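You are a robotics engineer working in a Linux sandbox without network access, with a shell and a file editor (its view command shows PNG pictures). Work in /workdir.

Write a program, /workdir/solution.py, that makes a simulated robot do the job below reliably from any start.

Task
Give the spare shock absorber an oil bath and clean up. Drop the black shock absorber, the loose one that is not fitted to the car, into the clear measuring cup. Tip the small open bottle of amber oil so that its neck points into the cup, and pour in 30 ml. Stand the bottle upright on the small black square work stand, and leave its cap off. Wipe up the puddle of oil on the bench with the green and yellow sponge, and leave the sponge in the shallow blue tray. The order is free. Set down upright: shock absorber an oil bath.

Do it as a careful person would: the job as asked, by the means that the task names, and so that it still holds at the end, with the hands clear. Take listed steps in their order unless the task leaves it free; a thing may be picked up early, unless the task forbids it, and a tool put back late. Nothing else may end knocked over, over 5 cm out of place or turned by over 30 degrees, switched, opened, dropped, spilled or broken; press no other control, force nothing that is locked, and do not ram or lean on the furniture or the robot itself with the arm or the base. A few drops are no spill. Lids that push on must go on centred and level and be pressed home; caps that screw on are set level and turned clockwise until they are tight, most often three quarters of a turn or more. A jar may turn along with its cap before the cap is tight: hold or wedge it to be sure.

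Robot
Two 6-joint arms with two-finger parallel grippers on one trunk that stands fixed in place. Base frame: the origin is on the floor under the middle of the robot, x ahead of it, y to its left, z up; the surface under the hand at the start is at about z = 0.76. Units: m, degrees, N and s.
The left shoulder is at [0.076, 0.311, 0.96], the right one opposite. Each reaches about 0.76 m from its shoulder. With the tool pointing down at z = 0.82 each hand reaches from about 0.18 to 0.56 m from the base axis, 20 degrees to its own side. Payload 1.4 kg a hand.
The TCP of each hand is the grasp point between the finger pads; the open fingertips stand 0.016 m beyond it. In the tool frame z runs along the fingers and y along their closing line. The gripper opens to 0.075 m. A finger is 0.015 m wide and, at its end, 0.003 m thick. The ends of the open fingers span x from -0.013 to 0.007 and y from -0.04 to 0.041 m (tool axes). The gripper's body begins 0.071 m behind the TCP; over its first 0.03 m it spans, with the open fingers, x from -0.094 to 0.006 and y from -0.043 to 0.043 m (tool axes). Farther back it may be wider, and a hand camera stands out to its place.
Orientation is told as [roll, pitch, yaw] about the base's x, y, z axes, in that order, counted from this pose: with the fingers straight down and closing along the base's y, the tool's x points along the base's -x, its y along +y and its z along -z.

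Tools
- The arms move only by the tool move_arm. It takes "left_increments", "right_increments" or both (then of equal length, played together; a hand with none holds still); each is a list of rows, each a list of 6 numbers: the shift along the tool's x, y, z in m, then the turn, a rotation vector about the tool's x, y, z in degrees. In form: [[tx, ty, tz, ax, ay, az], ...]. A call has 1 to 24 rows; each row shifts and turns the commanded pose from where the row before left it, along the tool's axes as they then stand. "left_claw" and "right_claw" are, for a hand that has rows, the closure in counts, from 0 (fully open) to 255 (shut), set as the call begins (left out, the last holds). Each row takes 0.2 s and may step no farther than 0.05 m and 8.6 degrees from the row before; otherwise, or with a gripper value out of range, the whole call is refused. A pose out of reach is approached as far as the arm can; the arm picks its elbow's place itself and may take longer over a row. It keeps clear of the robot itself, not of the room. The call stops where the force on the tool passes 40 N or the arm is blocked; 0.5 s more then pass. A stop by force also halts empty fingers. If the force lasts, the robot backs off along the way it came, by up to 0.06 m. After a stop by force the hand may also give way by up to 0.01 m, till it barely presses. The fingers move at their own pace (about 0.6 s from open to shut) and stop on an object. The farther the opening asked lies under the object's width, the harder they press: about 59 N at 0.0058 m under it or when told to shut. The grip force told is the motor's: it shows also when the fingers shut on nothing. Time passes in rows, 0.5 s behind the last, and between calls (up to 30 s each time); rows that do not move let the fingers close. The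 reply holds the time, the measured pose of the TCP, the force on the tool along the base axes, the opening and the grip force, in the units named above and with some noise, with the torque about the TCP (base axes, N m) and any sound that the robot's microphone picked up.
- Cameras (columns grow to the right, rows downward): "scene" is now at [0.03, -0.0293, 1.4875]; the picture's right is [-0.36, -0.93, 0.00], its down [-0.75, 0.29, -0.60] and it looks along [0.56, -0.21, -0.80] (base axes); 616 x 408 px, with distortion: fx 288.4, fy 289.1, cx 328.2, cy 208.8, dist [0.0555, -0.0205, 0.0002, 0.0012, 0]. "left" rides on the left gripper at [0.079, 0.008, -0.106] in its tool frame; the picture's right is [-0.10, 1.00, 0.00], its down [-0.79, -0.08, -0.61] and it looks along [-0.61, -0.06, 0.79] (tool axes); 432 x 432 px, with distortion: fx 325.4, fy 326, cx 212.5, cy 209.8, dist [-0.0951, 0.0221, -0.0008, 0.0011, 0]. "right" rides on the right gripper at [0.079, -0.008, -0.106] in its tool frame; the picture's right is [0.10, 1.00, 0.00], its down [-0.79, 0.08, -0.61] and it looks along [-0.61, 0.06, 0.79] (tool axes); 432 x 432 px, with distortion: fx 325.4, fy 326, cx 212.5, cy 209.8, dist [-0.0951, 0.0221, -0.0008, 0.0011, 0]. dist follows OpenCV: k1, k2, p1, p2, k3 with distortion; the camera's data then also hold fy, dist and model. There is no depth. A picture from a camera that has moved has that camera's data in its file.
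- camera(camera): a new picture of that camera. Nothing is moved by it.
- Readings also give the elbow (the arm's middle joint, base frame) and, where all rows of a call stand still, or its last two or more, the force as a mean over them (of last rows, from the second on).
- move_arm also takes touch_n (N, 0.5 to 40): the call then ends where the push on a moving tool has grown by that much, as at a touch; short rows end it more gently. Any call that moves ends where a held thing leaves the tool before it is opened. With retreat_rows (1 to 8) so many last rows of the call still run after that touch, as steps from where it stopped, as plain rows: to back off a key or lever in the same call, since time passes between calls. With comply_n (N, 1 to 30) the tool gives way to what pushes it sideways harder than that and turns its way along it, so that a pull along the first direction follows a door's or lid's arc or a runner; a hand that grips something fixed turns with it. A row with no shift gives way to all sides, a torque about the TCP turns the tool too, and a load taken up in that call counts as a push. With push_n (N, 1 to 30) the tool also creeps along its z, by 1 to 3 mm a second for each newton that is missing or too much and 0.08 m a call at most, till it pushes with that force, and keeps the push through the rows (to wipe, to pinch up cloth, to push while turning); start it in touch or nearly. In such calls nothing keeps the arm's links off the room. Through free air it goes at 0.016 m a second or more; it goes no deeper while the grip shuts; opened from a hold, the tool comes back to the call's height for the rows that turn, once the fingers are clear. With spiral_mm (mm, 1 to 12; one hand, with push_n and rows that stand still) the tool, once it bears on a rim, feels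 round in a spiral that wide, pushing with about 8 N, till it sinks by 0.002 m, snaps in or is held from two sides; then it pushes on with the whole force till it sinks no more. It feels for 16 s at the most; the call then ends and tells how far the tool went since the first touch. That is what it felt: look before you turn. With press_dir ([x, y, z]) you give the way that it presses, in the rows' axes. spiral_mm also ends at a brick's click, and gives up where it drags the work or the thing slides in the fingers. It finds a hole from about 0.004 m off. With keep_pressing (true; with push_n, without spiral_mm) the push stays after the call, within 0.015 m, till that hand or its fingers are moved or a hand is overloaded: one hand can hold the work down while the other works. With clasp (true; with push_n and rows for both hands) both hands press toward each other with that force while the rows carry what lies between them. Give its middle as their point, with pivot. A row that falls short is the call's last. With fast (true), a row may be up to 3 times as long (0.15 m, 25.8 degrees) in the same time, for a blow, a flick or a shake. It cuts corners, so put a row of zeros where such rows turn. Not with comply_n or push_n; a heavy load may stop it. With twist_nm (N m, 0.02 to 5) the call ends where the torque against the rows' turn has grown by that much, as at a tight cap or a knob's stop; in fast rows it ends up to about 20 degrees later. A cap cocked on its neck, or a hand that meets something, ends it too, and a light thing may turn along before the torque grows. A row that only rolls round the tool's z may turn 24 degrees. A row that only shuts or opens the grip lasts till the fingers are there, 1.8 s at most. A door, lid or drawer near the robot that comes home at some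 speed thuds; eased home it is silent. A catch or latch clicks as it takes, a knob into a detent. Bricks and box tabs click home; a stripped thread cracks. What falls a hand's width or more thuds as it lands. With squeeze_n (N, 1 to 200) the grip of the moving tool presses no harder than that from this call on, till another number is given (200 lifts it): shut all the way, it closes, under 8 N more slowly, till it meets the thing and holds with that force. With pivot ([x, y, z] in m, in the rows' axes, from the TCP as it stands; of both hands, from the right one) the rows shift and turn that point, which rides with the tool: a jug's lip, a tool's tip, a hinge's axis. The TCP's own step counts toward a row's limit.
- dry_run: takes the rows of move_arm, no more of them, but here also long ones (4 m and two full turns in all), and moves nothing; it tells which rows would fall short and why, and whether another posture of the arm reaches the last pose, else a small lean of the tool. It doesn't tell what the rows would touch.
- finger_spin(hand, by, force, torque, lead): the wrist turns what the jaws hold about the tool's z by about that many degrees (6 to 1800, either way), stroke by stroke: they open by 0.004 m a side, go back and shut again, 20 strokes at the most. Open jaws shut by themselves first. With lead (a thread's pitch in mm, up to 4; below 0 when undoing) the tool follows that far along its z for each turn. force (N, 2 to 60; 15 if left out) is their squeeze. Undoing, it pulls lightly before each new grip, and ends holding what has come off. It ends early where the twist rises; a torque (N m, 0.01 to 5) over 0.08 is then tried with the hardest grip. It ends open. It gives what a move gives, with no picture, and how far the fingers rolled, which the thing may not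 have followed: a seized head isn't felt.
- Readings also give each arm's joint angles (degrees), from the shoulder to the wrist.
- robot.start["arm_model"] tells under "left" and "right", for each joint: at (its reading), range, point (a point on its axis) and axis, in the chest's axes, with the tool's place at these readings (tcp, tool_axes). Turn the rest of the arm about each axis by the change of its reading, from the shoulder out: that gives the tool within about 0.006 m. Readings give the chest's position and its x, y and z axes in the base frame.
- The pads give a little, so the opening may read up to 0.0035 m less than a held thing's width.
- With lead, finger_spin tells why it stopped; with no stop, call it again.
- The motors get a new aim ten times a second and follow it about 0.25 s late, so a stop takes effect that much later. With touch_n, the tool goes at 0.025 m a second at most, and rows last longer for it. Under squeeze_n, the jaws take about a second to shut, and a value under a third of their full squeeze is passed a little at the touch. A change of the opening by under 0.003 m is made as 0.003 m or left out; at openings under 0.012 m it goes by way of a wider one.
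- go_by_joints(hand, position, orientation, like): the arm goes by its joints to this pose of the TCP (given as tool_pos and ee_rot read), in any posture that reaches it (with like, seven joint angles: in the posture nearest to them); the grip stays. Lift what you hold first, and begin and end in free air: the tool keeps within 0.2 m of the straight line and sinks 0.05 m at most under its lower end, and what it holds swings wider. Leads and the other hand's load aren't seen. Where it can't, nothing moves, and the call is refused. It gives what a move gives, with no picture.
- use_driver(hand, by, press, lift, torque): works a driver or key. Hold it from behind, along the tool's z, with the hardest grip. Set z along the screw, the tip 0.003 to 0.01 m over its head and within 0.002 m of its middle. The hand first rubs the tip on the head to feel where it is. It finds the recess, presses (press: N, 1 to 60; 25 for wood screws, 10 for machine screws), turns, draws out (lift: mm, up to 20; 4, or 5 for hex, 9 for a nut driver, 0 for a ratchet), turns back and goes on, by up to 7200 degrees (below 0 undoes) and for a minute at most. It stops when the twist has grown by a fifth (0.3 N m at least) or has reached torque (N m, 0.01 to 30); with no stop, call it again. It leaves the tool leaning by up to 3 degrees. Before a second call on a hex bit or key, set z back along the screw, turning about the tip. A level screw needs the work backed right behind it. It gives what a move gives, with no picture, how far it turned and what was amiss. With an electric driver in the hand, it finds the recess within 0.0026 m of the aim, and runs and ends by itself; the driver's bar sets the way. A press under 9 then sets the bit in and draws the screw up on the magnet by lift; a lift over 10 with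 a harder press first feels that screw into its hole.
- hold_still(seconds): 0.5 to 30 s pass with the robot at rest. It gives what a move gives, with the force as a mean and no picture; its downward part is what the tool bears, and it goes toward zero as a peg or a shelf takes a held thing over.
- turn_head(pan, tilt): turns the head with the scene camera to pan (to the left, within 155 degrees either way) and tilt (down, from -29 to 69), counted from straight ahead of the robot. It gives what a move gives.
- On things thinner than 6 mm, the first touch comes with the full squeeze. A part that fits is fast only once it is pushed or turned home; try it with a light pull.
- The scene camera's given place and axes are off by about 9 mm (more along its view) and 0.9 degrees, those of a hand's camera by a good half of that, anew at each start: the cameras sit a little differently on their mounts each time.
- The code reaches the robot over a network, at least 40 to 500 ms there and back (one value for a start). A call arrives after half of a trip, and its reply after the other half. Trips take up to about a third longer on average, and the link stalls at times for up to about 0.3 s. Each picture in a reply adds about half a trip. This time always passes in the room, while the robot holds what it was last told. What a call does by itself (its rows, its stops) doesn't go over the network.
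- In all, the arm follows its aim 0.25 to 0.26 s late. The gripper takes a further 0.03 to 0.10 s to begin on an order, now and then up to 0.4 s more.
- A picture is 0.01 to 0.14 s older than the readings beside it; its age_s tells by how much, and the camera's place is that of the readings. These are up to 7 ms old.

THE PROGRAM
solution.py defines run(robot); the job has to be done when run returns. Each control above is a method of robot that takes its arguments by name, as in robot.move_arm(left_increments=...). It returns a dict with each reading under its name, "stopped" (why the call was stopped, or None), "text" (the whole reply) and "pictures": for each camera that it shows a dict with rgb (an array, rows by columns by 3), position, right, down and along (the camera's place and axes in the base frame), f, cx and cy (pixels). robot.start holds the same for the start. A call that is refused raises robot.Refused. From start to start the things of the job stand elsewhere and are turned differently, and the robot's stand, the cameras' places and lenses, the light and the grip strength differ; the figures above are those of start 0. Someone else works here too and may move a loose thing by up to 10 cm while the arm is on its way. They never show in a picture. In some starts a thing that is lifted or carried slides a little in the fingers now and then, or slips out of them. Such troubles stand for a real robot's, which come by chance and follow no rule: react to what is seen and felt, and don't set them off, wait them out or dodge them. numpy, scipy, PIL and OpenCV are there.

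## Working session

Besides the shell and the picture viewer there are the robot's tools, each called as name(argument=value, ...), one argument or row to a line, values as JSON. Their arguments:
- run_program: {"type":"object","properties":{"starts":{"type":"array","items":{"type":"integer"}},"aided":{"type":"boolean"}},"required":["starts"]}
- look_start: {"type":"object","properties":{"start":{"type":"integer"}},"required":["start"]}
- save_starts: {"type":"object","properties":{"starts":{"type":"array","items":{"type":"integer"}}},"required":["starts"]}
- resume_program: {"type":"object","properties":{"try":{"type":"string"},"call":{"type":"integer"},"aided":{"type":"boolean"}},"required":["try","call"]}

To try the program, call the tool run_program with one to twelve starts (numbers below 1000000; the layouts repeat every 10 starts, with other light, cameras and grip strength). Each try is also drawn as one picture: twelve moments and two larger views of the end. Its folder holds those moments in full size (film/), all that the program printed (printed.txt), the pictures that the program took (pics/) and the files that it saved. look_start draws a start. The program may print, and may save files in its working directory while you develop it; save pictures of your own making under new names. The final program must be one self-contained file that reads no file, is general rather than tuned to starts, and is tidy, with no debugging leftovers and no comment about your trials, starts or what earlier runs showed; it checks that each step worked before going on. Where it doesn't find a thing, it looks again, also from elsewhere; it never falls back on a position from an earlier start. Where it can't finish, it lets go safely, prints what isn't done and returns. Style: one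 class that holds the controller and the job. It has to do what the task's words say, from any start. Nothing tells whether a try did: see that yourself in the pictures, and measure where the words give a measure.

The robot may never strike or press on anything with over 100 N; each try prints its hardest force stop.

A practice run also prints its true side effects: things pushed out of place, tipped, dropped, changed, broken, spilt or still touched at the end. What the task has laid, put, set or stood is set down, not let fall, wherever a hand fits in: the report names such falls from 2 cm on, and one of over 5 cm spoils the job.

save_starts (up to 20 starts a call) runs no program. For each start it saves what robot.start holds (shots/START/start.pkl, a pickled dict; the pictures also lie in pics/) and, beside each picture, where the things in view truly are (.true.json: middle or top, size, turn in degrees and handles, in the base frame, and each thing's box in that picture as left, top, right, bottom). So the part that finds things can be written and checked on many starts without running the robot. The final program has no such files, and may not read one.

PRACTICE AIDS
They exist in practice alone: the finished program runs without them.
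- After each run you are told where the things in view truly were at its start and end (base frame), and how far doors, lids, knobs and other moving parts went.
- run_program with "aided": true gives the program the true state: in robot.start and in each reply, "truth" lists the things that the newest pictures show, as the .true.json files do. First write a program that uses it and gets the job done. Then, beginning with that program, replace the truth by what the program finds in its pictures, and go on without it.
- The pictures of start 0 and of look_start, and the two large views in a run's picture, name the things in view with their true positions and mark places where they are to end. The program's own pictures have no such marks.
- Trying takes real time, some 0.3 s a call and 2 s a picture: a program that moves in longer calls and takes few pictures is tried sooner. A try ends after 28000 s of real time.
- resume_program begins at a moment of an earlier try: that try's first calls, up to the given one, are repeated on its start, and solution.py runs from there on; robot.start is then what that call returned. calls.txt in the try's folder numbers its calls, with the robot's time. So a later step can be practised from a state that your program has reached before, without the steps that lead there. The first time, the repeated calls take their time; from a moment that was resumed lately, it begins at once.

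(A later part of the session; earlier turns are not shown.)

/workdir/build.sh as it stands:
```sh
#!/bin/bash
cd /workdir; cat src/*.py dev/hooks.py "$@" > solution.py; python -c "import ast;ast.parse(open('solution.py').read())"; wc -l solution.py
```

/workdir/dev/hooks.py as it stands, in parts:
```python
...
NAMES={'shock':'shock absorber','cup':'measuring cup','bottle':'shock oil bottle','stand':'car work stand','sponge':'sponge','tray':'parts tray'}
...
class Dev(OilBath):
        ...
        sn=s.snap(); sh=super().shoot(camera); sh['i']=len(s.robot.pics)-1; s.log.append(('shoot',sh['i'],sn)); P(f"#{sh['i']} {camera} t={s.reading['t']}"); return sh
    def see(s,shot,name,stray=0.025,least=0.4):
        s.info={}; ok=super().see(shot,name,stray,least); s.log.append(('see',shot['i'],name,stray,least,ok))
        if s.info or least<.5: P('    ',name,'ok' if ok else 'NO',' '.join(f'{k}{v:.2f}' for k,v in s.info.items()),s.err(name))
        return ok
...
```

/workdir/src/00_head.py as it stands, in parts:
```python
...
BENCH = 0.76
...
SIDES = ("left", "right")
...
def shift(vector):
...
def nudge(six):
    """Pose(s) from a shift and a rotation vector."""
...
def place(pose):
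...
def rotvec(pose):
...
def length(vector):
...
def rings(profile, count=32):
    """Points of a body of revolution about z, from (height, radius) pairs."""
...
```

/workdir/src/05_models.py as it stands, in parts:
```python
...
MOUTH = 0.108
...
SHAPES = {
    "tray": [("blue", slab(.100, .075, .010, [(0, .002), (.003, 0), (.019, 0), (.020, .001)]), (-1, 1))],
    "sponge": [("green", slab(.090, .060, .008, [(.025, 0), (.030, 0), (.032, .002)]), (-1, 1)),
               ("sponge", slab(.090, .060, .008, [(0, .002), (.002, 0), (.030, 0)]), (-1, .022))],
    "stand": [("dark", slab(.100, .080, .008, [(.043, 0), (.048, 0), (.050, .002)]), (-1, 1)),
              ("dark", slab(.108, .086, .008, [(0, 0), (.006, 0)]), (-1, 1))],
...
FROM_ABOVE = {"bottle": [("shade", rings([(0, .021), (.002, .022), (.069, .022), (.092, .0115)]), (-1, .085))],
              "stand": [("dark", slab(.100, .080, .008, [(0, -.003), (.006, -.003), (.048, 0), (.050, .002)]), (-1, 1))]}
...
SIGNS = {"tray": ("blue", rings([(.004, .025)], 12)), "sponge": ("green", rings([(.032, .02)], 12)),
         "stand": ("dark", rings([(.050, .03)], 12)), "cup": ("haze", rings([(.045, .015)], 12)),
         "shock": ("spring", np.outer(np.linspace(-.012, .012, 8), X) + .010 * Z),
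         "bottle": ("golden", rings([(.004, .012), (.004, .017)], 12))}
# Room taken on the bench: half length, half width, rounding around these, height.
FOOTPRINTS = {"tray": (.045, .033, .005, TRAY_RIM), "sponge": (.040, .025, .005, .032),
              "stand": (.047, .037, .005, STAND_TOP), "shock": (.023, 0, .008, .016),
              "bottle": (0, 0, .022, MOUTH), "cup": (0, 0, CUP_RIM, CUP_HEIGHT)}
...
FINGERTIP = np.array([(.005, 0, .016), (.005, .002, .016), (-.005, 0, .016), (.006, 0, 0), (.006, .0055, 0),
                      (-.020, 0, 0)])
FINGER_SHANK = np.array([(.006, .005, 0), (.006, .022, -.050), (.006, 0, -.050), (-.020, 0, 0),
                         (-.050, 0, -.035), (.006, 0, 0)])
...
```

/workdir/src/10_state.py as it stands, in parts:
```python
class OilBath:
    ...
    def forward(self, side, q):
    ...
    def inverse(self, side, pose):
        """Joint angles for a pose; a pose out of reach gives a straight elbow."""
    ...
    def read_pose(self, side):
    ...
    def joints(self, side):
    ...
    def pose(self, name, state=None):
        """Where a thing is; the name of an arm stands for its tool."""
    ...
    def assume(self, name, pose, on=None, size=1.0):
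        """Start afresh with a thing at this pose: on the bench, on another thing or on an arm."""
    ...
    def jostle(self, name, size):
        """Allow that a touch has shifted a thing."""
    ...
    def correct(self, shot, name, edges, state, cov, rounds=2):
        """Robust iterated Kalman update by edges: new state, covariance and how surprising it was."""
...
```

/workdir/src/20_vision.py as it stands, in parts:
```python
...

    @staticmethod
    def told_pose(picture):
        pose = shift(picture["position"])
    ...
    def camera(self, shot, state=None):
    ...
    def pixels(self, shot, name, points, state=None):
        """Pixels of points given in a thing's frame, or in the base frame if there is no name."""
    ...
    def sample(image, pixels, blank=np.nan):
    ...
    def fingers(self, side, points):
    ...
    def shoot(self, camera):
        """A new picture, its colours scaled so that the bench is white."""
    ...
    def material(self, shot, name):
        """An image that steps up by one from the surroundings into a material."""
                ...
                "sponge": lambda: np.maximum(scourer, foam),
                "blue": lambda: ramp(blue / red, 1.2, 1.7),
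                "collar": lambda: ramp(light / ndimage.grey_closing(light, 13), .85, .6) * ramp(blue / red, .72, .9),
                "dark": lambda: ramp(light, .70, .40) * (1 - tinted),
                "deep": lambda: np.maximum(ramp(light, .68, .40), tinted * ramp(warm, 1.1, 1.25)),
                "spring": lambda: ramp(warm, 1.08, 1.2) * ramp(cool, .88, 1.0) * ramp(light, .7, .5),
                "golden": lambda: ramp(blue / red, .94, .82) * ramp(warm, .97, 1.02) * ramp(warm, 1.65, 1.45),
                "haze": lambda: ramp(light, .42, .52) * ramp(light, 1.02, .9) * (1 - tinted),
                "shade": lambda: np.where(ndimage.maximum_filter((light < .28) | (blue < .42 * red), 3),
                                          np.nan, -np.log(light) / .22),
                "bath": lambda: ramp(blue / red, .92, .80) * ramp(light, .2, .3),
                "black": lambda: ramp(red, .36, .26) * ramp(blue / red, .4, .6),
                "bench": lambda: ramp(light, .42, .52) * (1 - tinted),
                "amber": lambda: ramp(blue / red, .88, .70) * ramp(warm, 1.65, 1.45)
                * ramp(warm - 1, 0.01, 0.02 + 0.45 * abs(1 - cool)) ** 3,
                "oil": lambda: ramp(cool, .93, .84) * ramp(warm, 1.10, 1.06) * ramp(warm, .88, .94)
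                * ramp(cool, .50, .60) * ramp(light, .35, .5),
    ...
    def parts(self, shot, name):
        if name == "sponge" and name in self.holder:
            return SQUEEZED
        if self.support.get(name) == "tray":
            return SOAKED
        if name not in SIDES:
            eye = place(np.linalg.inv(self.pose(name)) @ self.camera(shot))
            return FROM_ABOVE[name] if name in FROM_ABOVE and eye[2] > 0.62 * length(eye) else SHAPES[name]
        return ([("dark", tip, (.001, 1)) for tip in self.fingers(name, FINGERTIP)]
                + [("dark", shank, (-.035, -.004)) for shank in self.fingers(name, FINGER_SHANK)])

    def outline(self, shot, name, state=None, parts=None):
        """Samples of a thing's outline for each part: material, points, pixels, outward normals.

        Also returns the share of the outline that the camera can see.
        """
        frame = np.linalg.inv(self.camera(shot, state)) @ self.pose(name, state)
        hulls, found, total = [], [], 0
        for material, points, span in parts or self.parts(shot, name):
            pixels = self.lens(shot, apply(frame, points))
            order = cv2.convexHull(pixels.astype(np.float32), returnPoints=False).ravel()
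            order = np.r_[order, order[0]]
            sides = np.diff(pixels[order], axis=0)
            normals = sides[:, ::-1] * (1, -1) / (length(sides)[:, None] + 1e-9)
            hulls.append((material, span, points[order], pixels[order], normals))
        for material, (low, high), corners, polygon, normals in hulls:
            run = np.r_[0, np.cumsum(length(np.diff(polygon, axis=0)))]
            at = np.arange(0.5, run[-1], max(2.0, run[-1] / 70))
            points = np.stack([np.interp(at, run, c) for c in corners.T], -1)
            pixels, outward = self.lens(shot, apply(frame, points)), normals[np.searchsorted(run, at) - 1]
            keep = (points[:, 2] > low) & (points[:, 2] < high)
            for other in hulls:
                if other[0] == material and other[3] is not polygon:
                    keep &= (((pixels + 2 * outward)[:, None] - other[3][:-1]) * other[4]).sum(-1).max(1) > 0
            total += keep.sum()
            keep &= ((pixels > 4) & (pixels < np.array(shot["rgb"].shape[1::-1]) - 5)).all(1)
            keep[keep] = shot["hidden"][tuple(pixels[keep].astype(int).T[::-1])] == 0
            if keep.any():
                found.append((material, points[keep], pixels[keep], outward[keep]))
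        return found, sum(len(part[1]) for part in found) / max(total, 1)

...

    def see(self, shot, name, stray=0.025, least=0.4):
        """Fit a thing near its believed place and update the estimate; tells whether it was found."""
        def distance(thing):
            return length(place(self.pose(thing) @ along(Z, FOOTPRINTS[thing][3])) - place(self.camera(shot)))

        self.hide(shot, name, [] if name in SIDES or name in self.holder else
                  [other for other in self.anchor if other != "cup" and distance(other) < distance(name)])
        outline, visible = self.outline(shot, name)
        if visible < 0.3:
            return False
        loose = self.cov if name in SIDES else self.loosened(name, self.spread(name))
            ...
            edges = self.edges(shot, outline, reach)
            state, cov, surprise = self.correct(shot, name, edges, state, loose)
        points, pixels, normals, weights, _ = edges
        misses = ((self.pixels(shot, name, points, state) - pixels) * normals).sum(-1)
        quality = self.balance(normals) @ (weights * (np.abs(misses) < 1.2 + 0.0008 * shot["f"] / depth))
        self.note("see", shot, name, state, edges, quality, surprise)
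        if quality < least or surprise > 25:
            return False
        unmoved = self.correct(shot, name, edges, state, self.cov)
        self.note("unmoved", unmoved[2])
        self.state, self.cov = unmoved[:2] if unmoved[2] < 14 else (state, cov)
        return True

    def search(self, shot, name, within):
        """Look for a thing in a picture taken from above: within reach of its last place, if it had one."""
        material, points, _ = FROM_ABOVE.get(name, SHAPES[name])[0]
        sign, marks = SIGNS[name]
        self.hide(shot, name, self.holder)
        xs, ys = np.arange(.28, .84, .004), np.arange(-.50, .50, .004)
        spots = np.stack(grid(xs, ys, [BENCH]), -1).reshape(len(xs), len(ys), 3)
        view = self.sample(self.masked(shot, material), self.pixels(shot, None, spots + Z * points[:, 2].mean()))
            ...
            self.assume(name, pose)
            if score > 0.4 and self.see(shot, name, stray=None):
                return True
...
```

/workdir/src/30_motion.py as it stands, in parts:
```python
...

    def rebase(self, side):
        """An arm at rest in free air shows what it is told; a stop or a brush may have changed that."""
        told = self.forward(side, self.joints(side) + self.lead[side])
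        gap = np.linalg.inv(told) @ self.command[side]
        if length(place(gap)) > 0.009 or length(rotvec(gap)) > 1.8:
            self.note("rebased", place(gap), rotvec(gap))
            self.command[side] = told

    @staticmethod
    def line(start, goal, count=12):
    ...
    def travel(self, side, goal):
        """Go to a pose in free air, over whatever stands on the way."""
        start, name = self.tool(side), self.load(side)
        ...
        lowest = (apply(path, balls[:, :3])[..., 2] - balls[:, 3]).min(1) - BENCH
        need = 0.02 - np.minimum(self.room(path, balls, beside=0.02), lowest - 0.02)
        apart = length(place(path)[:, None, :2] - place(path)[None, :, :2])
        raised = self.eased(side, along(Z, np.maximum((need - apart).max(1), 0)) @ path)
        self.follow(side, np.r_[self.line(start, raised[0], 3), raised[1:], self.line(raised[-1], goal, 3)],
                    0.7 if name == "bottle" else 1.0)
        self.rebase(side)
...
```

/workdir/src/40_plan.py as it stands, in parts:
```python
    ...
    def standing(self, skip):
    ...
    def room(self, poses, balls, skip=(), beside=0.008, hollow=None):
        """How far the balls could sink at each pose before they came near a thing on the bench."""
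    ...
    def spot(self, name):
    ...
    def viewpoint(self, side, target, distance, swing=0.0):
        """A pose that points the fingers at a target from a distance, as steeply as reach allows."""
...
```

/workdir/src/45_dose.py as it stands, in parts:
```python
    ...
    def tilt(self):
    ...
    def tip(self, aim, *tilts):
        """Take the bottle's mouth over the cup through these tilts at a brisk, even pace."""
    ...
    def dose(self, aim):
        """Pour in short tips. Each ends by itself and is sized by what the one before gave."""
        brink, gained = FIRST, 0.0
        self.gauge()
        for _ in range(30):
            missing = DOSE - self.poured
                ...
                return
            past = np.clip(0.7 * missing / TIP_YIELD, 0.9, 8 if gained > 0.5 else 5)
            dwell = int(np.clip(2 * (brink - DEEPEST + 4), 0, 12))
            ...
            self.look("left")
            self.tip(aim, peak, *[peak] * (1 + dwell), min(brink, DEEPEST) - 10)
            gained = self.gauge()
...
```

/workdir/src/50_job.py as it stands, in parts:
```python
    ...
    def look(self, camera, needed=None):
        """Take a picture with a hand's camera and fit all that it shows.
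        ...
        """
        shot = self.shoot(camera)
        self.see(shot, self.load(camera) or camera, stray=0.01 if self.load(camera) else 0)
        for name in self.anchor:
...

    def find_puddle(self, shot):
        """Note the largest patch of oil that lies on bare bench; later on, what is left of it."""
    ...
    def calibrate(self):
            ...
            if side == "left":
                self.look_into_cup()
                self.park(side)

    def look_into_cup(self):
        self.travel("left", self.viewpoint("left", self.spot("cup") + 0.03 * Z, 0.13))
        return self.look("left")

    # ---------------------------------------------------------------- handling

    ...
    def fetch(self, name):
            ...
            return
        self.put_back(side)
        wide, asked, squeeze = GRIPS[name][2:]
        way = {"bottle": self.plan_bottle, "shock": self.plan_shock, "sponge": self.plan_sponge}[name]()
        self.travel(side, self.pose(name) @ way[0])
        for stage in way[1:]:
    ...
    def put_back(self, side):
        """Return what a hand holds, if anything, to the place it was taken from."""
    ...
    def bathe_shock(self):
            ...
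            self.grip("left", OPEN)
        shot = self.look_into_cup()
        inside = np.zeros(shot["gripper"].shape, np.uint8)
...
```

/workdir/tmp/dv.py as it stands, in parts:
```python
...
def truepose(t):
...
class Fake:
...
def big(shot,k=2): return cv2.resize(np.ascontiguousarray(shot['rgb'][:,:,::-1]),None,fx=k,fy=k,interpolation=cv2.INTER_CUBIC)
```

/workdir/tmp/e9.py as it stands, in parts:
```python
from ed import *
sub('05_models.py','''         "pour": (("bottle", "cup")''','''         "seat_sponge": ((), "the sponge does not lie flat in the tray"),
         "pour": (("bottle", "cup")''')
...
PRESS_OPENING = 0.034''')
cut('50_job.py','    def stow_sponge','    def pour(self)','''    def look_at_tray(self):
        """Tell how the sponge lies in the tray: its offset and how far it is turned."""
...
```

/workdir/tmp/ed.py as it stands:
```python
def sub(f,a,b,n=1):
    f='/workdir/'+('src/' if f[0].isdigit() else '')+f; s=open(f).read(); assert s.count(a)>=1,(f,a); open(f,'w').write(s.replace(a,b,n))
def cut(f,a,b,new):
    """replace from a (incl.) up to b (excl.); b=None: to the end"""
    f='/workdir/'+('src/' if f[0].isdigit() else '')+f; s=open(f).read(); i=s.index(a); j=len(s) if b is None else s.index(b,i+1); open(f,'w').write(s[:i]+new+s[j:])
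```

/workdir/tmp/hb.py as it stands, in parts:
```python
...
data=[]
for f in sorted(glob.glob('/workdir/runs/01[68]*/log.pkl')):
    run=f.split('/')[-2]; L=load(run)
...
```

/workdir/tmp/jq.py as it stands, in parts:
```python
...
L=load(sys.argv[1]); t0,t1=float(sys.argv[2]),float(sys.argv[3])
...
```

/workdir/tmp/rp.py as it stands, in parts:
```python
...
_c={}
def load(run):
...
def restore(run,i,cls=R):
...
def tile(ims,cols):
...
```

```bash
cd /workdir/tmp; cat > sm2.py <<'EOF'
from rp import *
import rp
np.set_printoptions(precision=2,suppress=True,linewidth=200)
class S(R):
    def note(s,k,*a):
        if k=='search': s.g=a[1]
ims=[]
for f in sorted(glob.glob(f'/workdir/runs/01[68]*/log.pkl')):
    run=f.split('/')[-2]; j,sh,_=restore(run,0,S); o=run
    for name in ('tray','sponge','stand','bottle'):
        if name=='bottle': j.search(sh,name,.14)
        else:
            j.assume(name,truepose(j.truth[NAMES[name]])); j.see(sh,name)
    c=j.truth[NAMES['bottle']]['centre']
    good=[g for g in j.g if length(g[1]-c[:2])<.045][:1]; bad=[g for g in j.g if length(g[1]-c[:2])>=.045][:1]
    for g in good+bad:
        j.assume('bottle',shift(np.r_[g[1],BENCH])); px=j.pixels(sh,'bottle',SIGNS['bottle'][1]); v=j.sample(j.material(sh,'golden'),px); col=j.sample(cv2.GaussianBlur(sh['colour'],(0,0),.7)+.02,px)[np.argsort(-v)[:8]].mean(0)
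        o+='  | %.2f l%.2f w%.2f b/r%.2f'%(g[0],col.mean(),col[0]/col[1],col[2]/col[0])
        im=cv2.getRectSubPix(big(sh,4),(150,170),tuple(4*j.pixels(sh,'bottle',np.array([[0,0,.05]]))[0])); cv2.putText(im,'%s %.2f'%(run[-2:],g[0]),(3,12),0,.45,(255,255,0),1); ims.append(im)
    print(o,flush=True); rp._c.clear()
cv2.imwrite('a.png',tile(ims,10))
EOF
python sm2.py
```

```text
016_start30  | 0.85 l0.69 w1.07 b/r0.77  | 0.40 l0.42 w1.12 b/r0.69
016_start31  | 0.92 l0.61 w1.12 b/r0.71  | 0.62 l0.50 w1.14 b/r0.52
016_start32  | 1.00 l0.50 w1.16 b/r0.68  | 0.57 l0.58 w1.15 b/r0.49
016_start33  | 0.65 l0.55 w1.10 b/r0.79  | 0.44 l0.13 w1.10 b/r0.78
016_start34  | 0.94 l0.65 w1.11 b/r0.69  | 0.77 l0.54 w1.17 b/r0.70
016_start35  | 0.86 l0.70 w1.06 b/r0.78  | 0.62 l0.47 w1.13 b/r0.55
016_start36  | 1.00 l0.54 w1.16 b/r0.64  | 0.47 l0.55 w1.07 b/r0.71
016_start37  | 0.54 l0.69 w1.03 b/r0.92  | 0.60 l0.62 w1.13 b/r0.52
016_start38  | 0.94 l0.58 w1.09 b/r0.79  | 0.53 l0.52 w1.15 b/r0.48
016_start39  | 1.00 l0.66 w1.07 b/r0.73  | 0.52 l0.49 w1.14 b/r0.49
018_start50  | 0.78 l0.76 w1.04 b/r0.82  | 0.56 l0.58 w1.14 b/r0.49
018_start51  | 0.95 l0.52 w1.16 b/r0.64  | 0.56 l0.31 w1.04 b/r0.72
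018_start52  | 1.00 l0.50 w1.18 b/r0.65  | 0.51 l0.52 w1.15 b/r0.46
018_start53  | 0.59 l0.57 w1.07 b/r0.85  | 0.47 l0.32 w1.00 b/r0.94
018_start54  | 0.90 l0.57 w1.15 b/r0.69  | 0.54 l0.49 w1.15 b/r0.51
018_start55  | 0.95 l0.67 w1.07 b/r0.81  | 0.71 l0.48 w1.14 b/r0.54
018_start56  | 1.00 l0.49 w1.17 b/r0.65  | 0.48 l0.56 w1.13 b/r0.54
018_start57  | 0.65 l0.63 w1.06 b/r0.87  | 0.55 l0.67 w1.13 b/r0.48
018_start58  | 0.91 l0.68 w1.08 b/r0.81  | 0.68 l0.53 w1.15 b/r0.51
018_start59  | 1.00 l0.66 w1.10 b/r0.73  | 0.61 l0.55 w1.15 b/r0.47
```

View /workdir/tmp/a.png

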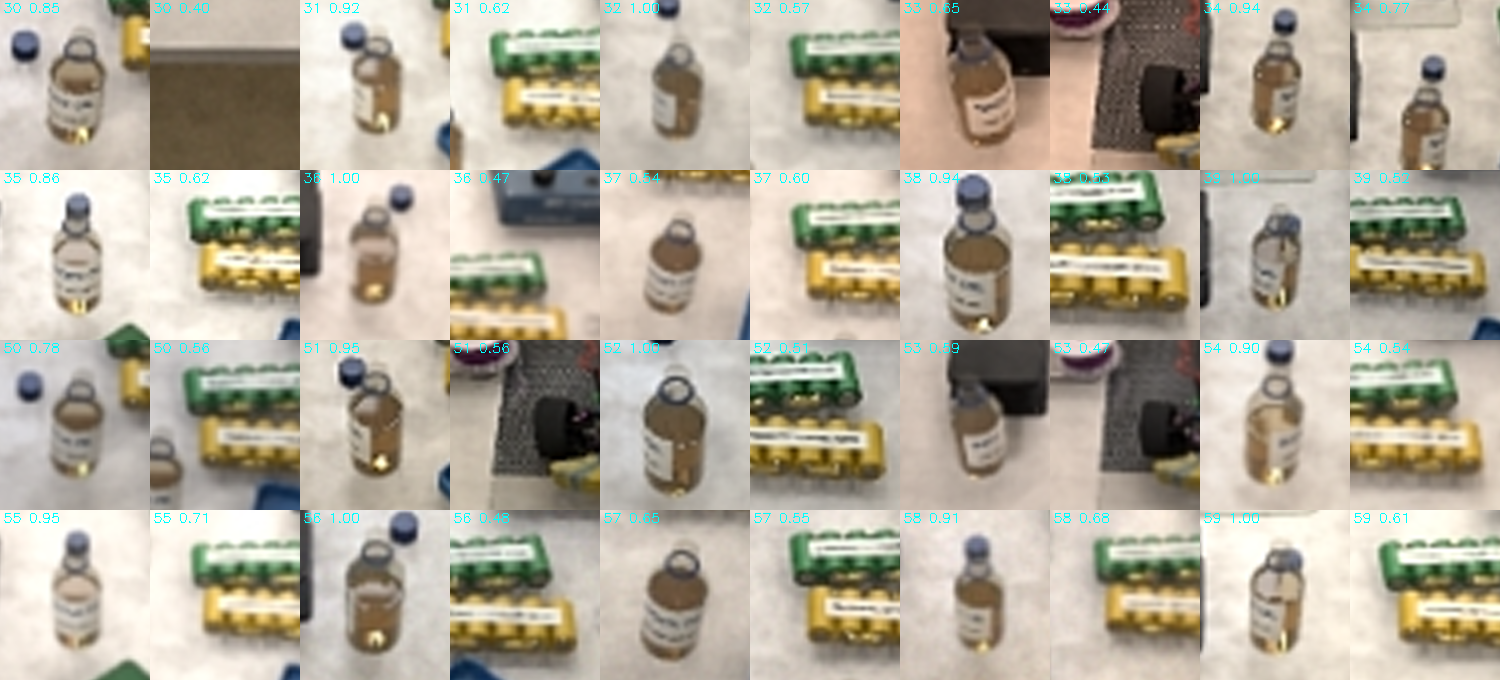

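```bash
cd /workdir/tmp; cat > sm3.py <<'EOF'
from rp import *
import rp,dv
np.set_printoptions(precision=2,suppress=True,linewidth=250)
class S(R):
    def note(s,k,*a):
        if k=='search': s.g=a[1]
        if k=='see': s.q=a[4]
data=[]
for f in sorted(glob.glob(f'/workdir/runs/01[678]*/log.pkl')):
    run=f.split('/')[-2]; j,sh,_=restore(run,0,S)
    for name in ('tray','sponge','stand'): j.assume(name,truepose(j.truth[NAMES[name]])); j.see(sh,name)
    data.append((run,j,sh,j.state.copy(),j.cov.copy())); rp._c.clear()
for lo,marks in [(.42,[(.004,.012),(.004,.017)]),(.48,[(.004,.012),(.004,.017)]),(.48,[(.004,.010),(.004,.017),(.065,.012)]),(.52,[(.004,.010),(.004,.017),(.065,.012)])]:
    SIGNS['bottle']=('golden',rings(marks,12)); G=[];B=[];Q=[]
    for run,j,sh,st,cv in data:
        j.anchor.pop('bottle',None); j.state,j.cov=st.copy(),cv.copy()
        red, green, blue = np.moveaxis(cv2.GaussianBlur(sh["colour"], (0, 0), 0.7) + 0.02, -1, 0); light=(red+green+blue)/3
        sh['materials']['shade']=np.where(ndimage.maximum_filter((light < .28) | (blue < lo * red)|(red<.8*green), 3),np.nan, -np.log(light) / .22).astype(np.float32)
        j.search(sh,'bottle',1); c=j.truth[NAMES['bottle']]['centre']
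        G.append(max([g[0] for g in j.g if length(g[1]-c[:2])<.045]+[0])); B.append(max([g[0] for g in j.g if length(g[1]-c[:2])>=.045]+[0])); Q.append(j.q)
    print(lo,marks); print(np.array(G)); print(np.array(B)); print(np.array(Q),'margin',np.sort(np.array(G)-B)[:5])
EOF
python sm3.py
```

```text
0.42 [(0.004, 0.012), (0.004, 0.017)]
[0.85 0.92 1.   0.65 0.94 0.96 1.   0.54 0.94 1.   0.87 0.63 0.91 0.95 0.88 1.   0.78 0.95 1.   0.59 0.89 0.95 1.   0.67 0.91 1.  ]
[0.4  0.55 0.53 0.44 0.77 0.45 0.42 0.55 0.5  0.49 0.52 0.39 0.61 0.51 0.57 0.48 0.48 0.56 0.52 0.47 0.53 0.55 0.41 0.55 0.55 0.54]
[0.95 0.94 1.   0.67 0.95 0.98 0.95 0.48 0.96 0.95 0.97 0.61 0.94 0.99 0.94 1.   0.93 0.95 1.   0.65 0.93 1.   1.   0.98 0.94 1.  ] margin [-0.01  0.12  0.12  0.17  0.21]
0.48 [(0.004, 0.012), (0.004, 0.017)]
[0.85 0.92 1.   0.65 0.94 0.96 1.   0.54 0.94 1.   0.87 0.63 0.93 0.95 0.88 1.   0.78 0.95 1.   0.59 0.89 0.95 1.   0.67 0.91 1.  ]
[0.4  0.55 0.49 0.44 0.77 0.46 0.42 0.47 0.5  0.46 0.52 0.39 0.61 0.5  0.55 0.48 0.45 0.56 0.48 0.47 0.48 0.51 0.38 0.54 0.53 0.47]
[0.95 0.94 1.   0.67 0.95 0.98 0.95 0.97 0.96 0.95 0.97 0.61 0.94 0.99 0.94 1.   0.93 0.9  1.   0.65 0.93 1.   1.   0.98 0.94 1.  ] margin [0.07 0.12 0.13 0.17 0.21]
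0.48 [(0.004, 0.01), (0.004, 0.017), (0.065, 0.012)]
[0.89 0.92 1.   0.69 0.94 0.82 1.   0.89 0.99 0.99 0.92 0.68 0.92 0.99 0.95 0.99 0.86 0.95 1.   0.65 0.89 0.88 1.   0.95 0.95 0.98]
[0.42 0.45 0.49 0.42 0.77 0.46 0.38 0.47 0.5  0.46 0.47 0.4  0.6  0.5  0.55 0.48 0.5  0.45 0.48 0.45 0.48 0.51 0.41 0.54 0.51 0.47]
[0.95 0.94 1.   0.67 0.95 0.98 0.95 0.97 0.96 0.95 0.97 0.61 0.94 0.99 0.94 1.   0.93 0.9  1.   0.65 0.93 1.   1.   0.98 0.94 1.  ] margin [0.17 0.2  0.27 0.28 0.32]
0.52 [(0.004, 0.01), (0.004, 0.017), (0.065, 0.012)]
[0.87 0.92 1.   0.69 0.94 0.82 1.   0.89 0.99 0.99 0.92 0.68 0.92 0.99 0.95 0.99 0.86 0.95 1.   0.65 0.89 0.88 1.   0.95 0.95 0.98]
[0.42 0.45 0.5  0.42 0.77 0.37 0.38 0.47 0.5  0.46 0.53 0.4  0.6  0.5  0.52 0.48 0.45 0.45 0.48 0.4  0.48 0.43 0.41 0.55 0.48 0.48]
[0.95 0.94 1.   0.67 0.95 0.98 0.95 0.97 0.96 0.95 0.97 0.61 0.94 0.99 0.94 1.   0.93 0.9  1.   0.65 0.93 1.   1.   0.98 0.94 1.  ] margin [0.17 0.25 0.27 0.28 0.32]
```

```bash
cd /workdir/tmp; cat > e1.py <<'EOF'
from ed import *
sub('20_vision.py','np.where(ndimage.maximum_filter((light < .28) | (blue < .42 * red), 3),','np.where(ndimage.maximum_filter((light < .28) | (blue < .5 * red) | (warm < .8), 3),')
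sub('05_models.py','rings([(.004, .012), (.004, .017)], 12))}','rings([(.004, .010), (.004, .017), (.065, .012)], 12))}')
sub('20_vision.py','if score > 0.4 and','if score > 0.55 and')
EOF
python e1.py; grep -c rebased ../runs/018*/out.txt; grep -B3 -A3 rebased ../runs/018_start5[0-5]/out.txt | cut -c17-170 | head -90; cat jq.py
```

```text
../runs/018_start50/out.txt:0
../runs/018_start51/out.txt:0
../runs/018_start52/out.txt:5
../runs/018_start53/out.txt:0
../runs/018_start54/out.txt:2
../runs/018_start55/out.txt:4
../runs/018_start56/out.txt:0
../runs/018_start57/out.txt:0
../runs/018_start58/out.txt:0
../runs/018_start59/out.txt:0
t52/out.txt-     tray ok q0.88 s0.02 u0.05 e(-9 1 0) y0
t52/out.txt-     sponge ok q0.99 s0.00 u1.03 e(-14 -3 8)
t52/out.txt-  lying [0.0019 0.0038 0.0118] 0.0046
t52/out.txt:  rebased [ 0.005  -0.0016  0.0091] [ 0.071   0.9347 -0.1688]
t52/out.txt-#19 right t=157.0
t52/out.txt-     tray ok q0.65 s0.04 u0.55 e(-8 -1 0) y-0
t52/out.txt-     sponge ok q0.99 s0.88 u0.88 e(-14 -3 8)

t52/out.txt-     bottle ok q0.98 s0.00 u0.01 e(-8 -2 0)
t52/out.txt-     cup ok q1.00 s0.01 u0.01 e(-7 -2 0)
t52/out.txt-== seat_sponge 164.4
t52/out.txt:  rebased [-0.0053 -0.0016 -0.0075] [ 0.0714 -0.8195  0.1545]
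t52/out.txt-#21 right t=168.6
t52/out.txt-     tray ok q0.86 s0.01 u0.08 e(-8 0 0) y0
t52/out.txt-     sponge ok q0.99 s0.00 u1.70 e(-15 -3 8)

t52/out.txt-     bottle ok q0.98 s0.00 u0.01 e(-8 -2 0)
t52/out.txt-     cup ok q1.00 s0.00 u0.01 e(-6 -2 0)
t52/out.txt-== pour 305.4
t52/out.txt:  rebased [-0.005  -0.0061 -0.0052] [ 0.6555 -1.2009  0.0726]
t52/out.txt-#33 left t=311.0
t52/out.txt-     left ok q0.81 s0.14 u0.14 
t52/out.txt-     sponge ok q0.84 s0.83 u19.36 e(-15 6 1)

t52/out.txt-     shock ok q0.87 s0.00 u0.01 e(-9 -3 0) y-8
t52/out.txt-     cup ok q0.98 s0.01 u0.03 e(-7 -4 0)
t52/out.txt-== bathe_shock 389.2
t52/out.txt:  rebased [0.0051 0.0038 0.0028] [-0.3453  2.0007 -0.4508]
t52/out.txt-#56 left t=393.3
t52/out.txt-     left ok q0.83 s0.10 u0.10 
t52/out.txt-     bottle ok q0.89 s0.11 u2.96 e(-7 -4 0)

t52/out.txt-     bottle ok q0.83 s0.08 u0.79 e(-7 -5 0)
t52/out.txt-  bathed 0.1381
t52/out.txt-== regroup 428.6
t52/out.txt:  rebased [ 0.0017 -0.0021  0.0089] [ 1.4156 -0.1744 -0.4675]
t52/out.txt-#62 scene t=435.4
t52/out.txt-== put_back left 435.4
t52/out.txt-== park left 435.4

t54/out.txt-     tray ok q0.63 s0.08 u0.27 e(6 4 0) y1
t54/out.txt-     sponge ok q0.99 s0.01 u2.19 e(-5 -1 6)
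t54/out.txt-  lying [-0.0007  0.0084  0.0109] -0.0034
t54/out.txt:  rebased [ 0.0077 -0.0004  0.0056] [-0.0233  1.0728  0.4245]
t54/out.txt-#31 right t=278.6
t54/out.txt-     tray ok q0.51 s0.74 u16.04 e(6 2 0) y1
t54/out.txt-     sponge ok q0.99 s1.33 u1.33 e(-5 -1 7)

t54/out.txt-     bottle ok q0.92 s0.01 u0.01 e(1 5 0)
t54/out.txt-     cup ok q0.99 s0.01 u0.01 e(-2 5 0)
t54/out.txt-== pour 286.1
t54/out.txt:  rebased [-0.0085 -0.005  -0.0028] [ 0.5232 -1.018   0.0327]
t54/out.txt-#33 left t=291.9
t54/out.txt-     left ok q0.83 s0.04 u0.04 
t54/out.txt-     sponge ok q0.74 s0.73 u11.96 e(-4 -1 4)

t55/out.txt-     tray ok q0.78 s0.08 u0.11 e(-8 -4 0) y-0
t55/out.txt-     sponge ok q0.99 s0.07 u9.19 e(-18 -4 7)
t55/out.txt-  lying [0.0038 0.0036 0.0185] -0.0212
t55/out.txt:  rebased [0.0059 0.0006 0.0073] [0.0226 0.7308 0.2911]
t55/out.txt-#16 right t=118.2
t55/out.txt-     tray NO q0.18 s0.36 e(-26 -6 0) y1
t55/out.txt-     sponge ok q0.98 s3.59 u3.59 e(-19 -6 7)

t55/out.txt-     bottle ok q1.00 s0.01 u0.03 e(-6 -4 0)
t55/out.txt-     cup ok q1.00 s0.00 u0.08 e(-5 -3 0)
t55/out.txt-== seat_sponge 125.7
t55/out.txt:  rebased [-0.0062  0.0004 -0.0074] [ 0.2264 -0.9119 -0.2706]
t55/out.txt-#18 right t=130.2
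t55/out.txt-     tray ok q0.84 s0.46 u3.87 e(-11 -1 0) y0
t55/out.txt-     sponge ok q0.99 s0.02 u7.56 e(-20 -5 7)

t55/out.txt-     tray ok q0.84 s0.40 u0.43 e(-10 -6 0) y-1
t55/out.txt-     sponge ok q0.93 s0.05 u0.85 e(-23 -10 7)
t55/out.txt-  lying [-0.0074  0.0046  0.021 ] 0.0019
t55/out.txt:  rebased [-0.0091 -0.0002 -0.0042] [ 0.1079 -1.4061 -0.0271]
t55/out.txt-#31 right t=278.9
t55/out.txt-     tray ok q0.76 s0.23 u2.75 e(-9 -7 0) y-1
t55/out.txt-     sponge ok q0.87 s4.23 u4.22 e(-23 -10 6)

t55/out.txt-     bottle ok q0.75 s0.01 u0.27 e(-7 -5 3) t1/1
t55/out.txt-     sponge ok q0.82 s0.57 u3.48 e(-13 -3 -1)
t55/out.txt-  pour plan -90.0 -30.0 [0.121  0.0646 0.0502 0.032  0.0299 0.0372] 70.0 0.46 16.0 0.1214 0.0316 32.7397
t55/out.txt:  rebased [0.0185 0.0071 0.0025] [-1.1056  1.7021  1.9213]
t55/out.txt-#36 right t=313.0
t55/out.txt-     right ok q0.73 s0.08 u0.08 
t55/out.txt-     stand ok q0.90 s0.54 u3.75 e(-7 -4 0)
"""python tmp/jq.py RUN t0 t1 side : commanded vs reached joints"""
from rp import *
L=load(sys.argv[1]); t0,t1=float(sys.argv[2]),float(sys.argv[3])
j=R(Fake(L['start']))
np.set_printoptions(precision=1,suppress=True,linewidth=200)
for e in L['log']:
    if e[0]=='shoot': j.state=e[2]['state']
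    if e[0]=='sent' and t0<=e[3]['t']<=t1 and e[1]==sys.argv[4]:
        side=e[1]; r=j.reading=e[3]
        q=j.inverse(side,e[2])
        print(r['t'],len(e[2]),'cmd',q[-1],'got',j.joints(side),'rd',r[side+'_joint angles'],'min',q.min(0),'max',q.max(0),r['stopped'] or '')
```

```bash
cd /workdir/tmp; cat > gp.py <<'EOF'
from rp import *
import rp
np.set_printoptions(precision=2,suppress=True,linewidth=220)
G=[]
for f in sorted(glob.glob(f'/workdir/runs/{sys.argv[1]}*/log.pkl')):
    run=f.split('/')[-2]; L=load(run); j=OilBath(Fake(L['start']))
    for e in L['log']:
        if e[0]=='sent' and len(e[2])>4:
            side=e[1]; j.reading=e[3]; q=j.inverse(side,e[2][-1]); d=q-j.joints(side)
            rd=j.read_pose(side); gap=np.linalg.inv(rd)@e[2][-1]
            if place(rd)[2]<.83: continue
            G.append((length(place(gap))*1000,length(rotvec(gap)),*d))
            if G[-1][0]>15 or G[-1][1]>2.8: print(run[-2:],side,e[3]['t'],e[4],'gap %.0f %.1f'%G[-1][:2],'dq',d,'q',q.round(0),len(e[2]),e[3]['stopped'])
    rp._c.clear()
print(len(G)); print(np.percentile(G,[0,1,10,50,90,99,100],axis=0))
EOF
python gp.py 018; python jq.py 018_start55 286 316 right
```

```text
50 left 345.1 bottle gap 24 2.7 dq [-0.17 -1.29 -1.04 -0.36  0.07  0.13] q [-35.  51.  62.   7.   0.  -0.] 6 None
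51 left 302.5 bottle gap 25 2.4 dq [-0.21 -1.77 -0.77  0.09  0.01 -0.17] q [-21.  52.  58.  12. -34.  26.] 6 None
52 right 159.3 None gap 17 1.7 dq [-0.1  -1.45 -1.1   0.83  0.16  0.21] q [14. 46. 28. 85.  4. -0.] 6 None
52 left 322.6 bottle gap 21 1.8 dq [ 0.05 -0.94 -1.88  1.11  0.47  0.02] q [-33.  44.  77.  -4.  -0.   1.] 6 None
52 left 348.5 bottle gap 17 1.4 dq [ 0.36 -0.87 -1.77  1.53  0.61 -0.13] q [-5. 42. 66. 52. 14. 94.] 7 None
52 left 351.5 bottle gap 15 1.4 dq [ 0.27 -0.63 -1.94  1.78  0.59 -0.59] q [-6. 42. 67. 51. 17. 94.] 8 None
52 left 354.1 bottle gap 17 1.4 dq [ 0.35 -0.72 -2.13  1.83  0.47 -0.26] q [-7. 42. 68. 49. 21. 94.] 6 None
52 left 356.6 bottle gap 18 1.6 dq [ 0.47 -1.01 -1.82  1.46  0.25 -0.13] q [-8. 42. 69. 48. 22. 94.] 5 None
52 left 423.4 None gap 19 2.5 dq [-0.4  -1.65 -0.36 -0.88 -0.81 -0.62] q [  8.  46.  56.  66. -56.  79.] 7 None
52 left 430.9 None gap 16 2.5 dq [-0.23 -1.98  0.07 -0.54 -0.14 -0.31] q [-4. 44. 29. 90.  1. -0.] 6 None
54 right 267.3 None gap 16 1.2 dq [ 0.01 -1.52 -0.06  0.31 -0.28  0.3 ] q [  7.  62.  37.  41.  31. -56.] 6 None
54 right 274.3 None gap 15 1.3 dq [-0.06 -1.5   0.07  0.19 -0.37  0.05] q [  1.  64.  32.  47.  34. -62.] 6 None
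54 right 280.7 None gap 20 2.2 dq [ 0.17 -1.73 -0.48  0.01 -0.13 -0.06] q [10. 49. 33. 60. -0.  3.] 6 None
54 left 302.5 bottle gap 19 1.6 dq [-0.18 -1.33 -0.54  0.27  0.18 -0.06] q [-31.  60.  45.  13.  -2.  -3.] 6 None
55 right 56.9 sponge gap 16 1.4 dq [-0.23 -0.97 -0.96  0.61 -0.04 -0.31] q [33. 65. 28. 42. 18. -2.] 5 None
55 right 275.9 None gap 16 1.0 dq [ 0.06 -0.26 -2.5   1.84 -0.03  0.35] q [16. 64. 31. 36. -9. 10.] 7 None
55 left 303.1 bottle gap 26 2.6 dq [-0.18 -1.8  -0.58 -0.22  0.25 -0.08] q [-26.  53.  59.   4.   3.  -2.] 6 None
55 right 313.0 None gap 15 2.3 dq [ 0.23  1.11  0.67 -0.12  0.62  0.85] q [ 30.  35.  74.  23.  32. -28.] 21 None
55 left 319.9 bottle gap 19 2.4 dq [ 0.21 -1.48 -0.54 -0.33 -0.11 -0.19] q [ 1. 46. 58. 46.  5. 75.] 6 None
55 left 323.0 bottle gap 17 2.2 dq [ 0.17 -1.14 -0.76 -0.26  0.3   0.03] q [-0. 46. 58. 46. 10. 75.] 7 None
55 left 325.9 bottle gap 17 2.2 dq [ 0.11 -1.29 -0.49 -0.43  0.08  0.02] q [-2. 47. 59. 44. 16. 77.] 7 None
55 left 328.9 bottle gap 16 2.1 dq [ 0.15 -1.3  -0.53 -0.22 -0.05 -0.04] q [-3. 47. 59. 43. 21. 78.] 7 None
55 left 334.6 bottle gap 18 2.3 dq [ 0.21 -1.48 -0.46 -0.3   0.09 -0.17] q [-4. 49. 60. 41. 26. 79.] 6 None
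55 left 337.1 bottle gap 19 2.5 dq [ 0.19 -1.38 -0.77 -0.32  0.2   0.  ] q [-4. 49. 60. 41. 27. 79.] 5 None
56 left 321.3 bottle gap 25 2.6 dq [-0.   -1.62 -0.51 -0.52 -0.14 -0.14] q [-28.  61.  45.   9. -12.   7.] 6 None
56 left 339.3 bottle gap 16 1.7 dq [ 0.05 -1.36 -0.69  0.36  0.04  0.19] q [-14.  51.  46.  68.   2.  88.] 7 None
56 left 341.9 bottle gap 16 1.8 dq [ 0.08 -1.5  -0.21 -0.07  0.2   0.32] q [-16.  51.  47.  66.   7.  87.] 7 None
56 left 344.4 bottle gap 15 1.7 dq [ 0.06 -1.26 -0.59  0.08  0.11  0.19] q [-17.  52.  48.  65.  13.  87.] 7 None
56 left 351.9 bottle gap 17 2.1 dq [-0.02 -1.65 -0.24 -0.17  0.34  0.1 ] q [-20.  53.  49.  63.  22.  87.] 5 None
57 left 318.5 bottle gap 22 2.7 dq [-0.1  -1.51 -0.43 -0.79  0.1  -0.09] q [-40.  45.  73.  -0. -14.   7.] 6 None
58 left 271.1 bottle gap 22 2.7 dq [-0.05 -1.58 -0.38 -0.74  0.07  0.3 ] q [-28.  39.  85.  -6.  -2.   2.] 6 None
59 left 297.2 bottle gap 31 3.0 dq [-0.55 -1.99 -0.95  0.1   0.21 -0.32] q [-38.  67.  31.  27.  32. -23.] 6 None
59 left 314.0 bottle gap 18 2.2 dq [-0.18 -2.04 -0.04 -0.12 -0.2  -0.06] q [-13.  43.  62.  61.   2.  83.] 6 None
59 left 316.3 bottle gap 15 1.9 dq [-0.36 -1.66 -0.14 -0.04  0.   -0.23] q [-15.  43.  62.  60.   8.  82.] 7 None
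59 left 318.6 bottle gap 15 1.9 dq [-0.31 -1.7  -0.06 -0.12  0.06 -0.18] q [-17.  44.  62.  59.  13.  82.] 7 None
59 left 321.1 bottle gap 17 2.1 dq [-0.32 -1.65 -0.42  0.03  0.04 -0.17] q [-18.  45.  63.  58.  18.  81.] 8 None
59 left 323.4 bottle gap 17 2.0 dq [-0.39 -1.81 -0.31  0.18  0.12 -0.07] q [-19.  45.  63.  58.  22.  81.] 7 None
59 left 348.9 None gap 17 1.6 dq [-0.54 -1.42 -0.25  0.16  0.26 -0.58] q [-23.  37.  63.  21.   1.  -2.] 6 None
850
[[ 0.73  0.1  -1.   -2.07 -3.43 -1.88 -1.51 -1.  ]
 [ 1.11  0.18 -0.64 -1.82 -2.31 -1.27 -0.79 -0.76]
 [ 2.7   0.37 -0.35 -1.22 -1.09 -0.6  -0.49 -0.45]
 [ 6.11  0.78 -0.01 -0.44 -0.22  0.1   0.07  0.01]
 [12.37  1.34  0.28  0.82  0.7   0.83  0.51  0.45]
 [19.68  2.43  0.57  1.38  1.54  1.81  0.9   0.76]
 [30.87  3.02  0.96  2.15  2.4   2.51  1.32  1.07]]
313.0 21 cmd [ 29.6  34.7  73.6  23.1  31.8 -27.5] got [ 29.4  33.6  72.9  23.2  31.1 -28.4] rd [29.4, 33.6, 0.0, 86.7, 9.4, 58.9, -28.3] min [-41.1   2.7  73.6  23.1  10.4 -43.2] max [ 29.6  34.7  77.1  86.3  31.8 -27.5] 
```

```bash
cd /workdir/tmp; grep -h -E "REMARK|STOPPED" ../runs/01[678]*/out.txt | sed -E 's/[-0-9.]+/N/g' | cut -c1-260 | sort | uniq -c | sort -rn | head -20; grep -c rebased ../runs/017*/out.txt; grep -h rebased ../runs/017*/out.txt
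```

```text
     17   STOPPED stopped in row N (right hand): the held thing left the tool; the commanded pose is now the measured one
      4   STOPPED stopped in row N (right hand): the held thing left the tool; the commanded pose is now the N N
      1   STOPPED stopped in row N (left hand): the held thing left the tool; the commanded pose is now the measured one
      1   STOPPED stopped in row N (left hand): the held thing left the tool; the commanded pose is now the  N N
      1   STOPPED stopped in row N (left hand): the force on the tool passed its limit at N N (the readings are from after the stop); the commanded pose is now the measured one
      1   STOPPED stopped in row N (left hand): the arm was blocked (hand on something outside); the commanded pose is now the measured one
../runs/017_start40/out.txt:0
../runs/017_start43/out.txt:0
../runs/017_start44/out.txt:2
../runs/017_start47/out.txt:0
../runs/017_start48/out.txt:0
../runs/017_start49/out.txt:0
  rebased [ 0.0005 -0.0064 -0.0077] [ 1.4937 -0.0504 -0.3576]
  rebased [ 0.0087 -0.0013  0.0046] [0.481  1.8633 0.1045]
```

```bash
cd /workdir/tmp; cat > e1.py <<'EOF'
from ed import *
cut('30_motion.py','    def rebase','    @staticmethod\n    def line','''    def rebase(self, side):
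        """An arm at rest in free air shows what it is told, give or take friction; a brush may have changed that."""
        told = self.forward(side, self.joints(side) + self.lead[side])
        gap = np.linalg.inv(told) @ self.command[side]
        excess = max(1, length(place(gap)) / 0.013, length(rotvec(gap)) / 2.4)
        if excess > 1: self.note("rebased", place(gap), rotvec(gap))
        self.command[side] = told @ nudge(np.r_[place(gap), rotvec(gap)] / excess)

''')
cut('30_motion.py','        need = 0.02 - np.minimum','        raised =','''        apart = length(place(path)[:, None, :2] - place(path)[None, :, :2])
        cruise = 0.04 if name else np.clip(1.5 * np.minimum(apart[0], apart[-1]), 0.04, MOUTH + 0.02)
        need = np.maximum(0.02 - self.room(path, balls, beside=0.02), cruise - lowest)
''')
sub('30_motion.py','"""Go to a pose in free air, over whatever stands on the way."""','"""Go to a pose in free air, over whatever stands on the way or might have been put there."""')
# see: firm option, one round
sub('20_vision.py','''    def see(self, shot, name, stray=0.025, least=0.4):
        """Fit a thing near its believed place and update the estimate; tells whether it was found."""
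''','''    def see(self, shot, name, stray=0.025, least=0.4, movable=True):
        """Fit a thing near its believed place and update the estimate; tells whether it was found."""
''')
cut('20_vision.py','        unmoved = self.correct','    def search','''        *unmoved, surprise = self.correct(shot, name, edges, state, self.cov, rounds=1)
        self.note("unmoved", surprise)
        if surprise < 14:
            self.state, self.cov = unmoved
        elif movable:
            self.state, self.cov = state, cov
        return surprise < 14 or movable

''')
cut('20_vision.py','        if name not in SIDES:\n            eye =','    def outline','''        if name == "bottle" and name in self.holder and self.tilt() > 50:
            return SHAPES[name][1:]
        if name in SIDES:
            return ([("dark", tip, (.001, 1)) for tip in self.fingers(name, FINGERTIP)]
                    + [("dark", shank, (-.035, -.004)) for shank in self.fingers(name, FINGER_SHANK)])
        return FROM_ABOVE[name] if name in FROM_ABOVE and self.steepness(shot, name) > 38 else SHAPES[name]

    def steepness(self, shot, name):
        """How far from above a camera looks at a thing."""
        eye = place(np.linalg.inv(self.pose(name)) @ self.camera(shot))
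        return np.degrees(np.arcsin(eye[2] / length(eye)))

''')
cut('50_job.py','        shot = self.shoot(camera)\n        self.see(shot, self.load','    def find_puddle','''        shot, load = self.shoot(camera), self.load(camera)
        if load:
            self.jostle(load, 0.1)
        self.see(shot, load or camera, stray=0.01 if load else 0)
        if needed:
            expected = self.spot(needed)
            if not self.see(shot, needed):
                self.misses[needed] += 1
                if self.misses[needed] < 3:
                    raise RuntimeError(f"the {needed} is not where it was expected")
            if length(self.spot(needed) - expected) > 0.02:
                raise RuntimeError(f"the {needed} has been moved")
        for name in self.standing([needed, *self.support, *self.support.values()]):
            if self.steepness(shot, name) > 20:
                self.see(shot, name, stray=0.005, least=0.65, movable=False)
        return shot

''')
sub('50_job.py','''        self.put_back(side)
        wide, asked''','''        self.put_back(side)
        if name == "bottle":
            self.look_down_at(name)
        wide, asked''')
cut('50_job.py','    def look_into_cup','    # ---------------------------------------------------------------- handling','''    def look_down_at(self, name, needed=True):
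        self.travel("left", self.viewpoint("left", self.spot(name) + Z * FOOTPRINTS[name][3] / 2, 0.13))
        return self.look("left", name if needed else None)

''')
sub('50_job.py','                self.look_into_cup()\n','                self.look_down_at("cup")\n')
sub('50_job.py','shot = self.look_into_cup()','shot = self.look_down_at("cup", needed=False)')
sub('45_dose.py','''            past = np.clip(0.7''','''            believed = self.tilt()
            self.look("left")
            brink -= max(believed - self.tilt(), 0)
            past = np.clip(0.7''')
sub('45_dose.py','''            self.look("left")
            self.tip(aim''','''            self.tip(aim''')
sub('45_dose.py','range(30)','range(40)')
sub('45_dose.py','''        """Pour in short tips. Each ends by itself and is sized by what the one before gave."""''','''        """Pour in short tips. Each ends by itself and is sized by what the one before gave.

        If the bottle seems to have turned in the fingers, the next tip errs on the shallow side.
        """''')
sub('dev/hooks.py','def see(s,shot,name,stray=0.025,least=0.4):','def see(s,shot,name,stray=0.025,least=0.4,movable=True):')
sub('dev/hooks.py',"ok=super().see(shot,name,stray,least); s.log","ok=super().see(shot,name,stray,least,movable); s.log")
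EOF
python e1.py; cat > u1.py <<'EOF'
from rp import *
import rp
np.set_printoptions(precision=1,suppress=True,linewidth=220)
class U(R):
    def note(s,k,*a):
        if k=='see': s.last=a
        if k=='unmoved': s.u=a[0]; s.u2=s.correct(s.last[0],s.last[1],s.last[3],s.last[2],s.cov)[2]
A=[]
for f in sorted(glob.glob(f'/workdir/runs/{sys.argv[1]}*/log.pkl')):
    run=f.split('/')[-2]; L=load(run)
    for e in L['log']:
        if e[0]=='shoot' and 0<e[1]<13:
            j,sh,sees=restore(run,e[1],U)
            for name,stray,least,ok in sees:
                if name in j.anchor or name in SIDES:
                    j.u=None; j.see(sh,name,stray,least)
                    if j.u is not None:
                        A.append((j.u,j.u2))
                        if j.u>9: print(run[-2:],e[1],sh['camera'],name,name in j.holder,'%.1f %.1f'%(j.u,j.u2),'' if name in SIDES else 'el %.0f'%j.steepness(sh,name))
    rp._c.clear()
print(len(A),np.percentile(A,[50,90,97,99],axis=0).T)
EOF
(python u1.py 018_start5[0-4] > o1.txt &  python u1.py 018_start5[5-9] > o2.txt; wait); cat o1.txt o2.txt
```

```text
50 4 right right False 11.7 11.7 
50 8 right sponge True 10.3 8.6 el 41
51 8 right sponge True 16.9 11.6 el 30
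53 4 right right False 10.9 10.9 
54 8 right sponge True 23.3 15.2 el 42
235 [[ 0.8  4.1  7.3 11.5]
 [ 0.6  3.4  7.  11.4]]
55 1 left cup False 14.3 14.0 el 38
55 8 right sponge True 20.7 13.4 el 22
58 8 right sponge True 11.0 9.4 el 33
59 8 right sponge True 11.0 9.6 el 34
233 [[ 1.1  4.2  7.4 11. ]
 [ 0.8  3.9  6.2  9.5]]
```

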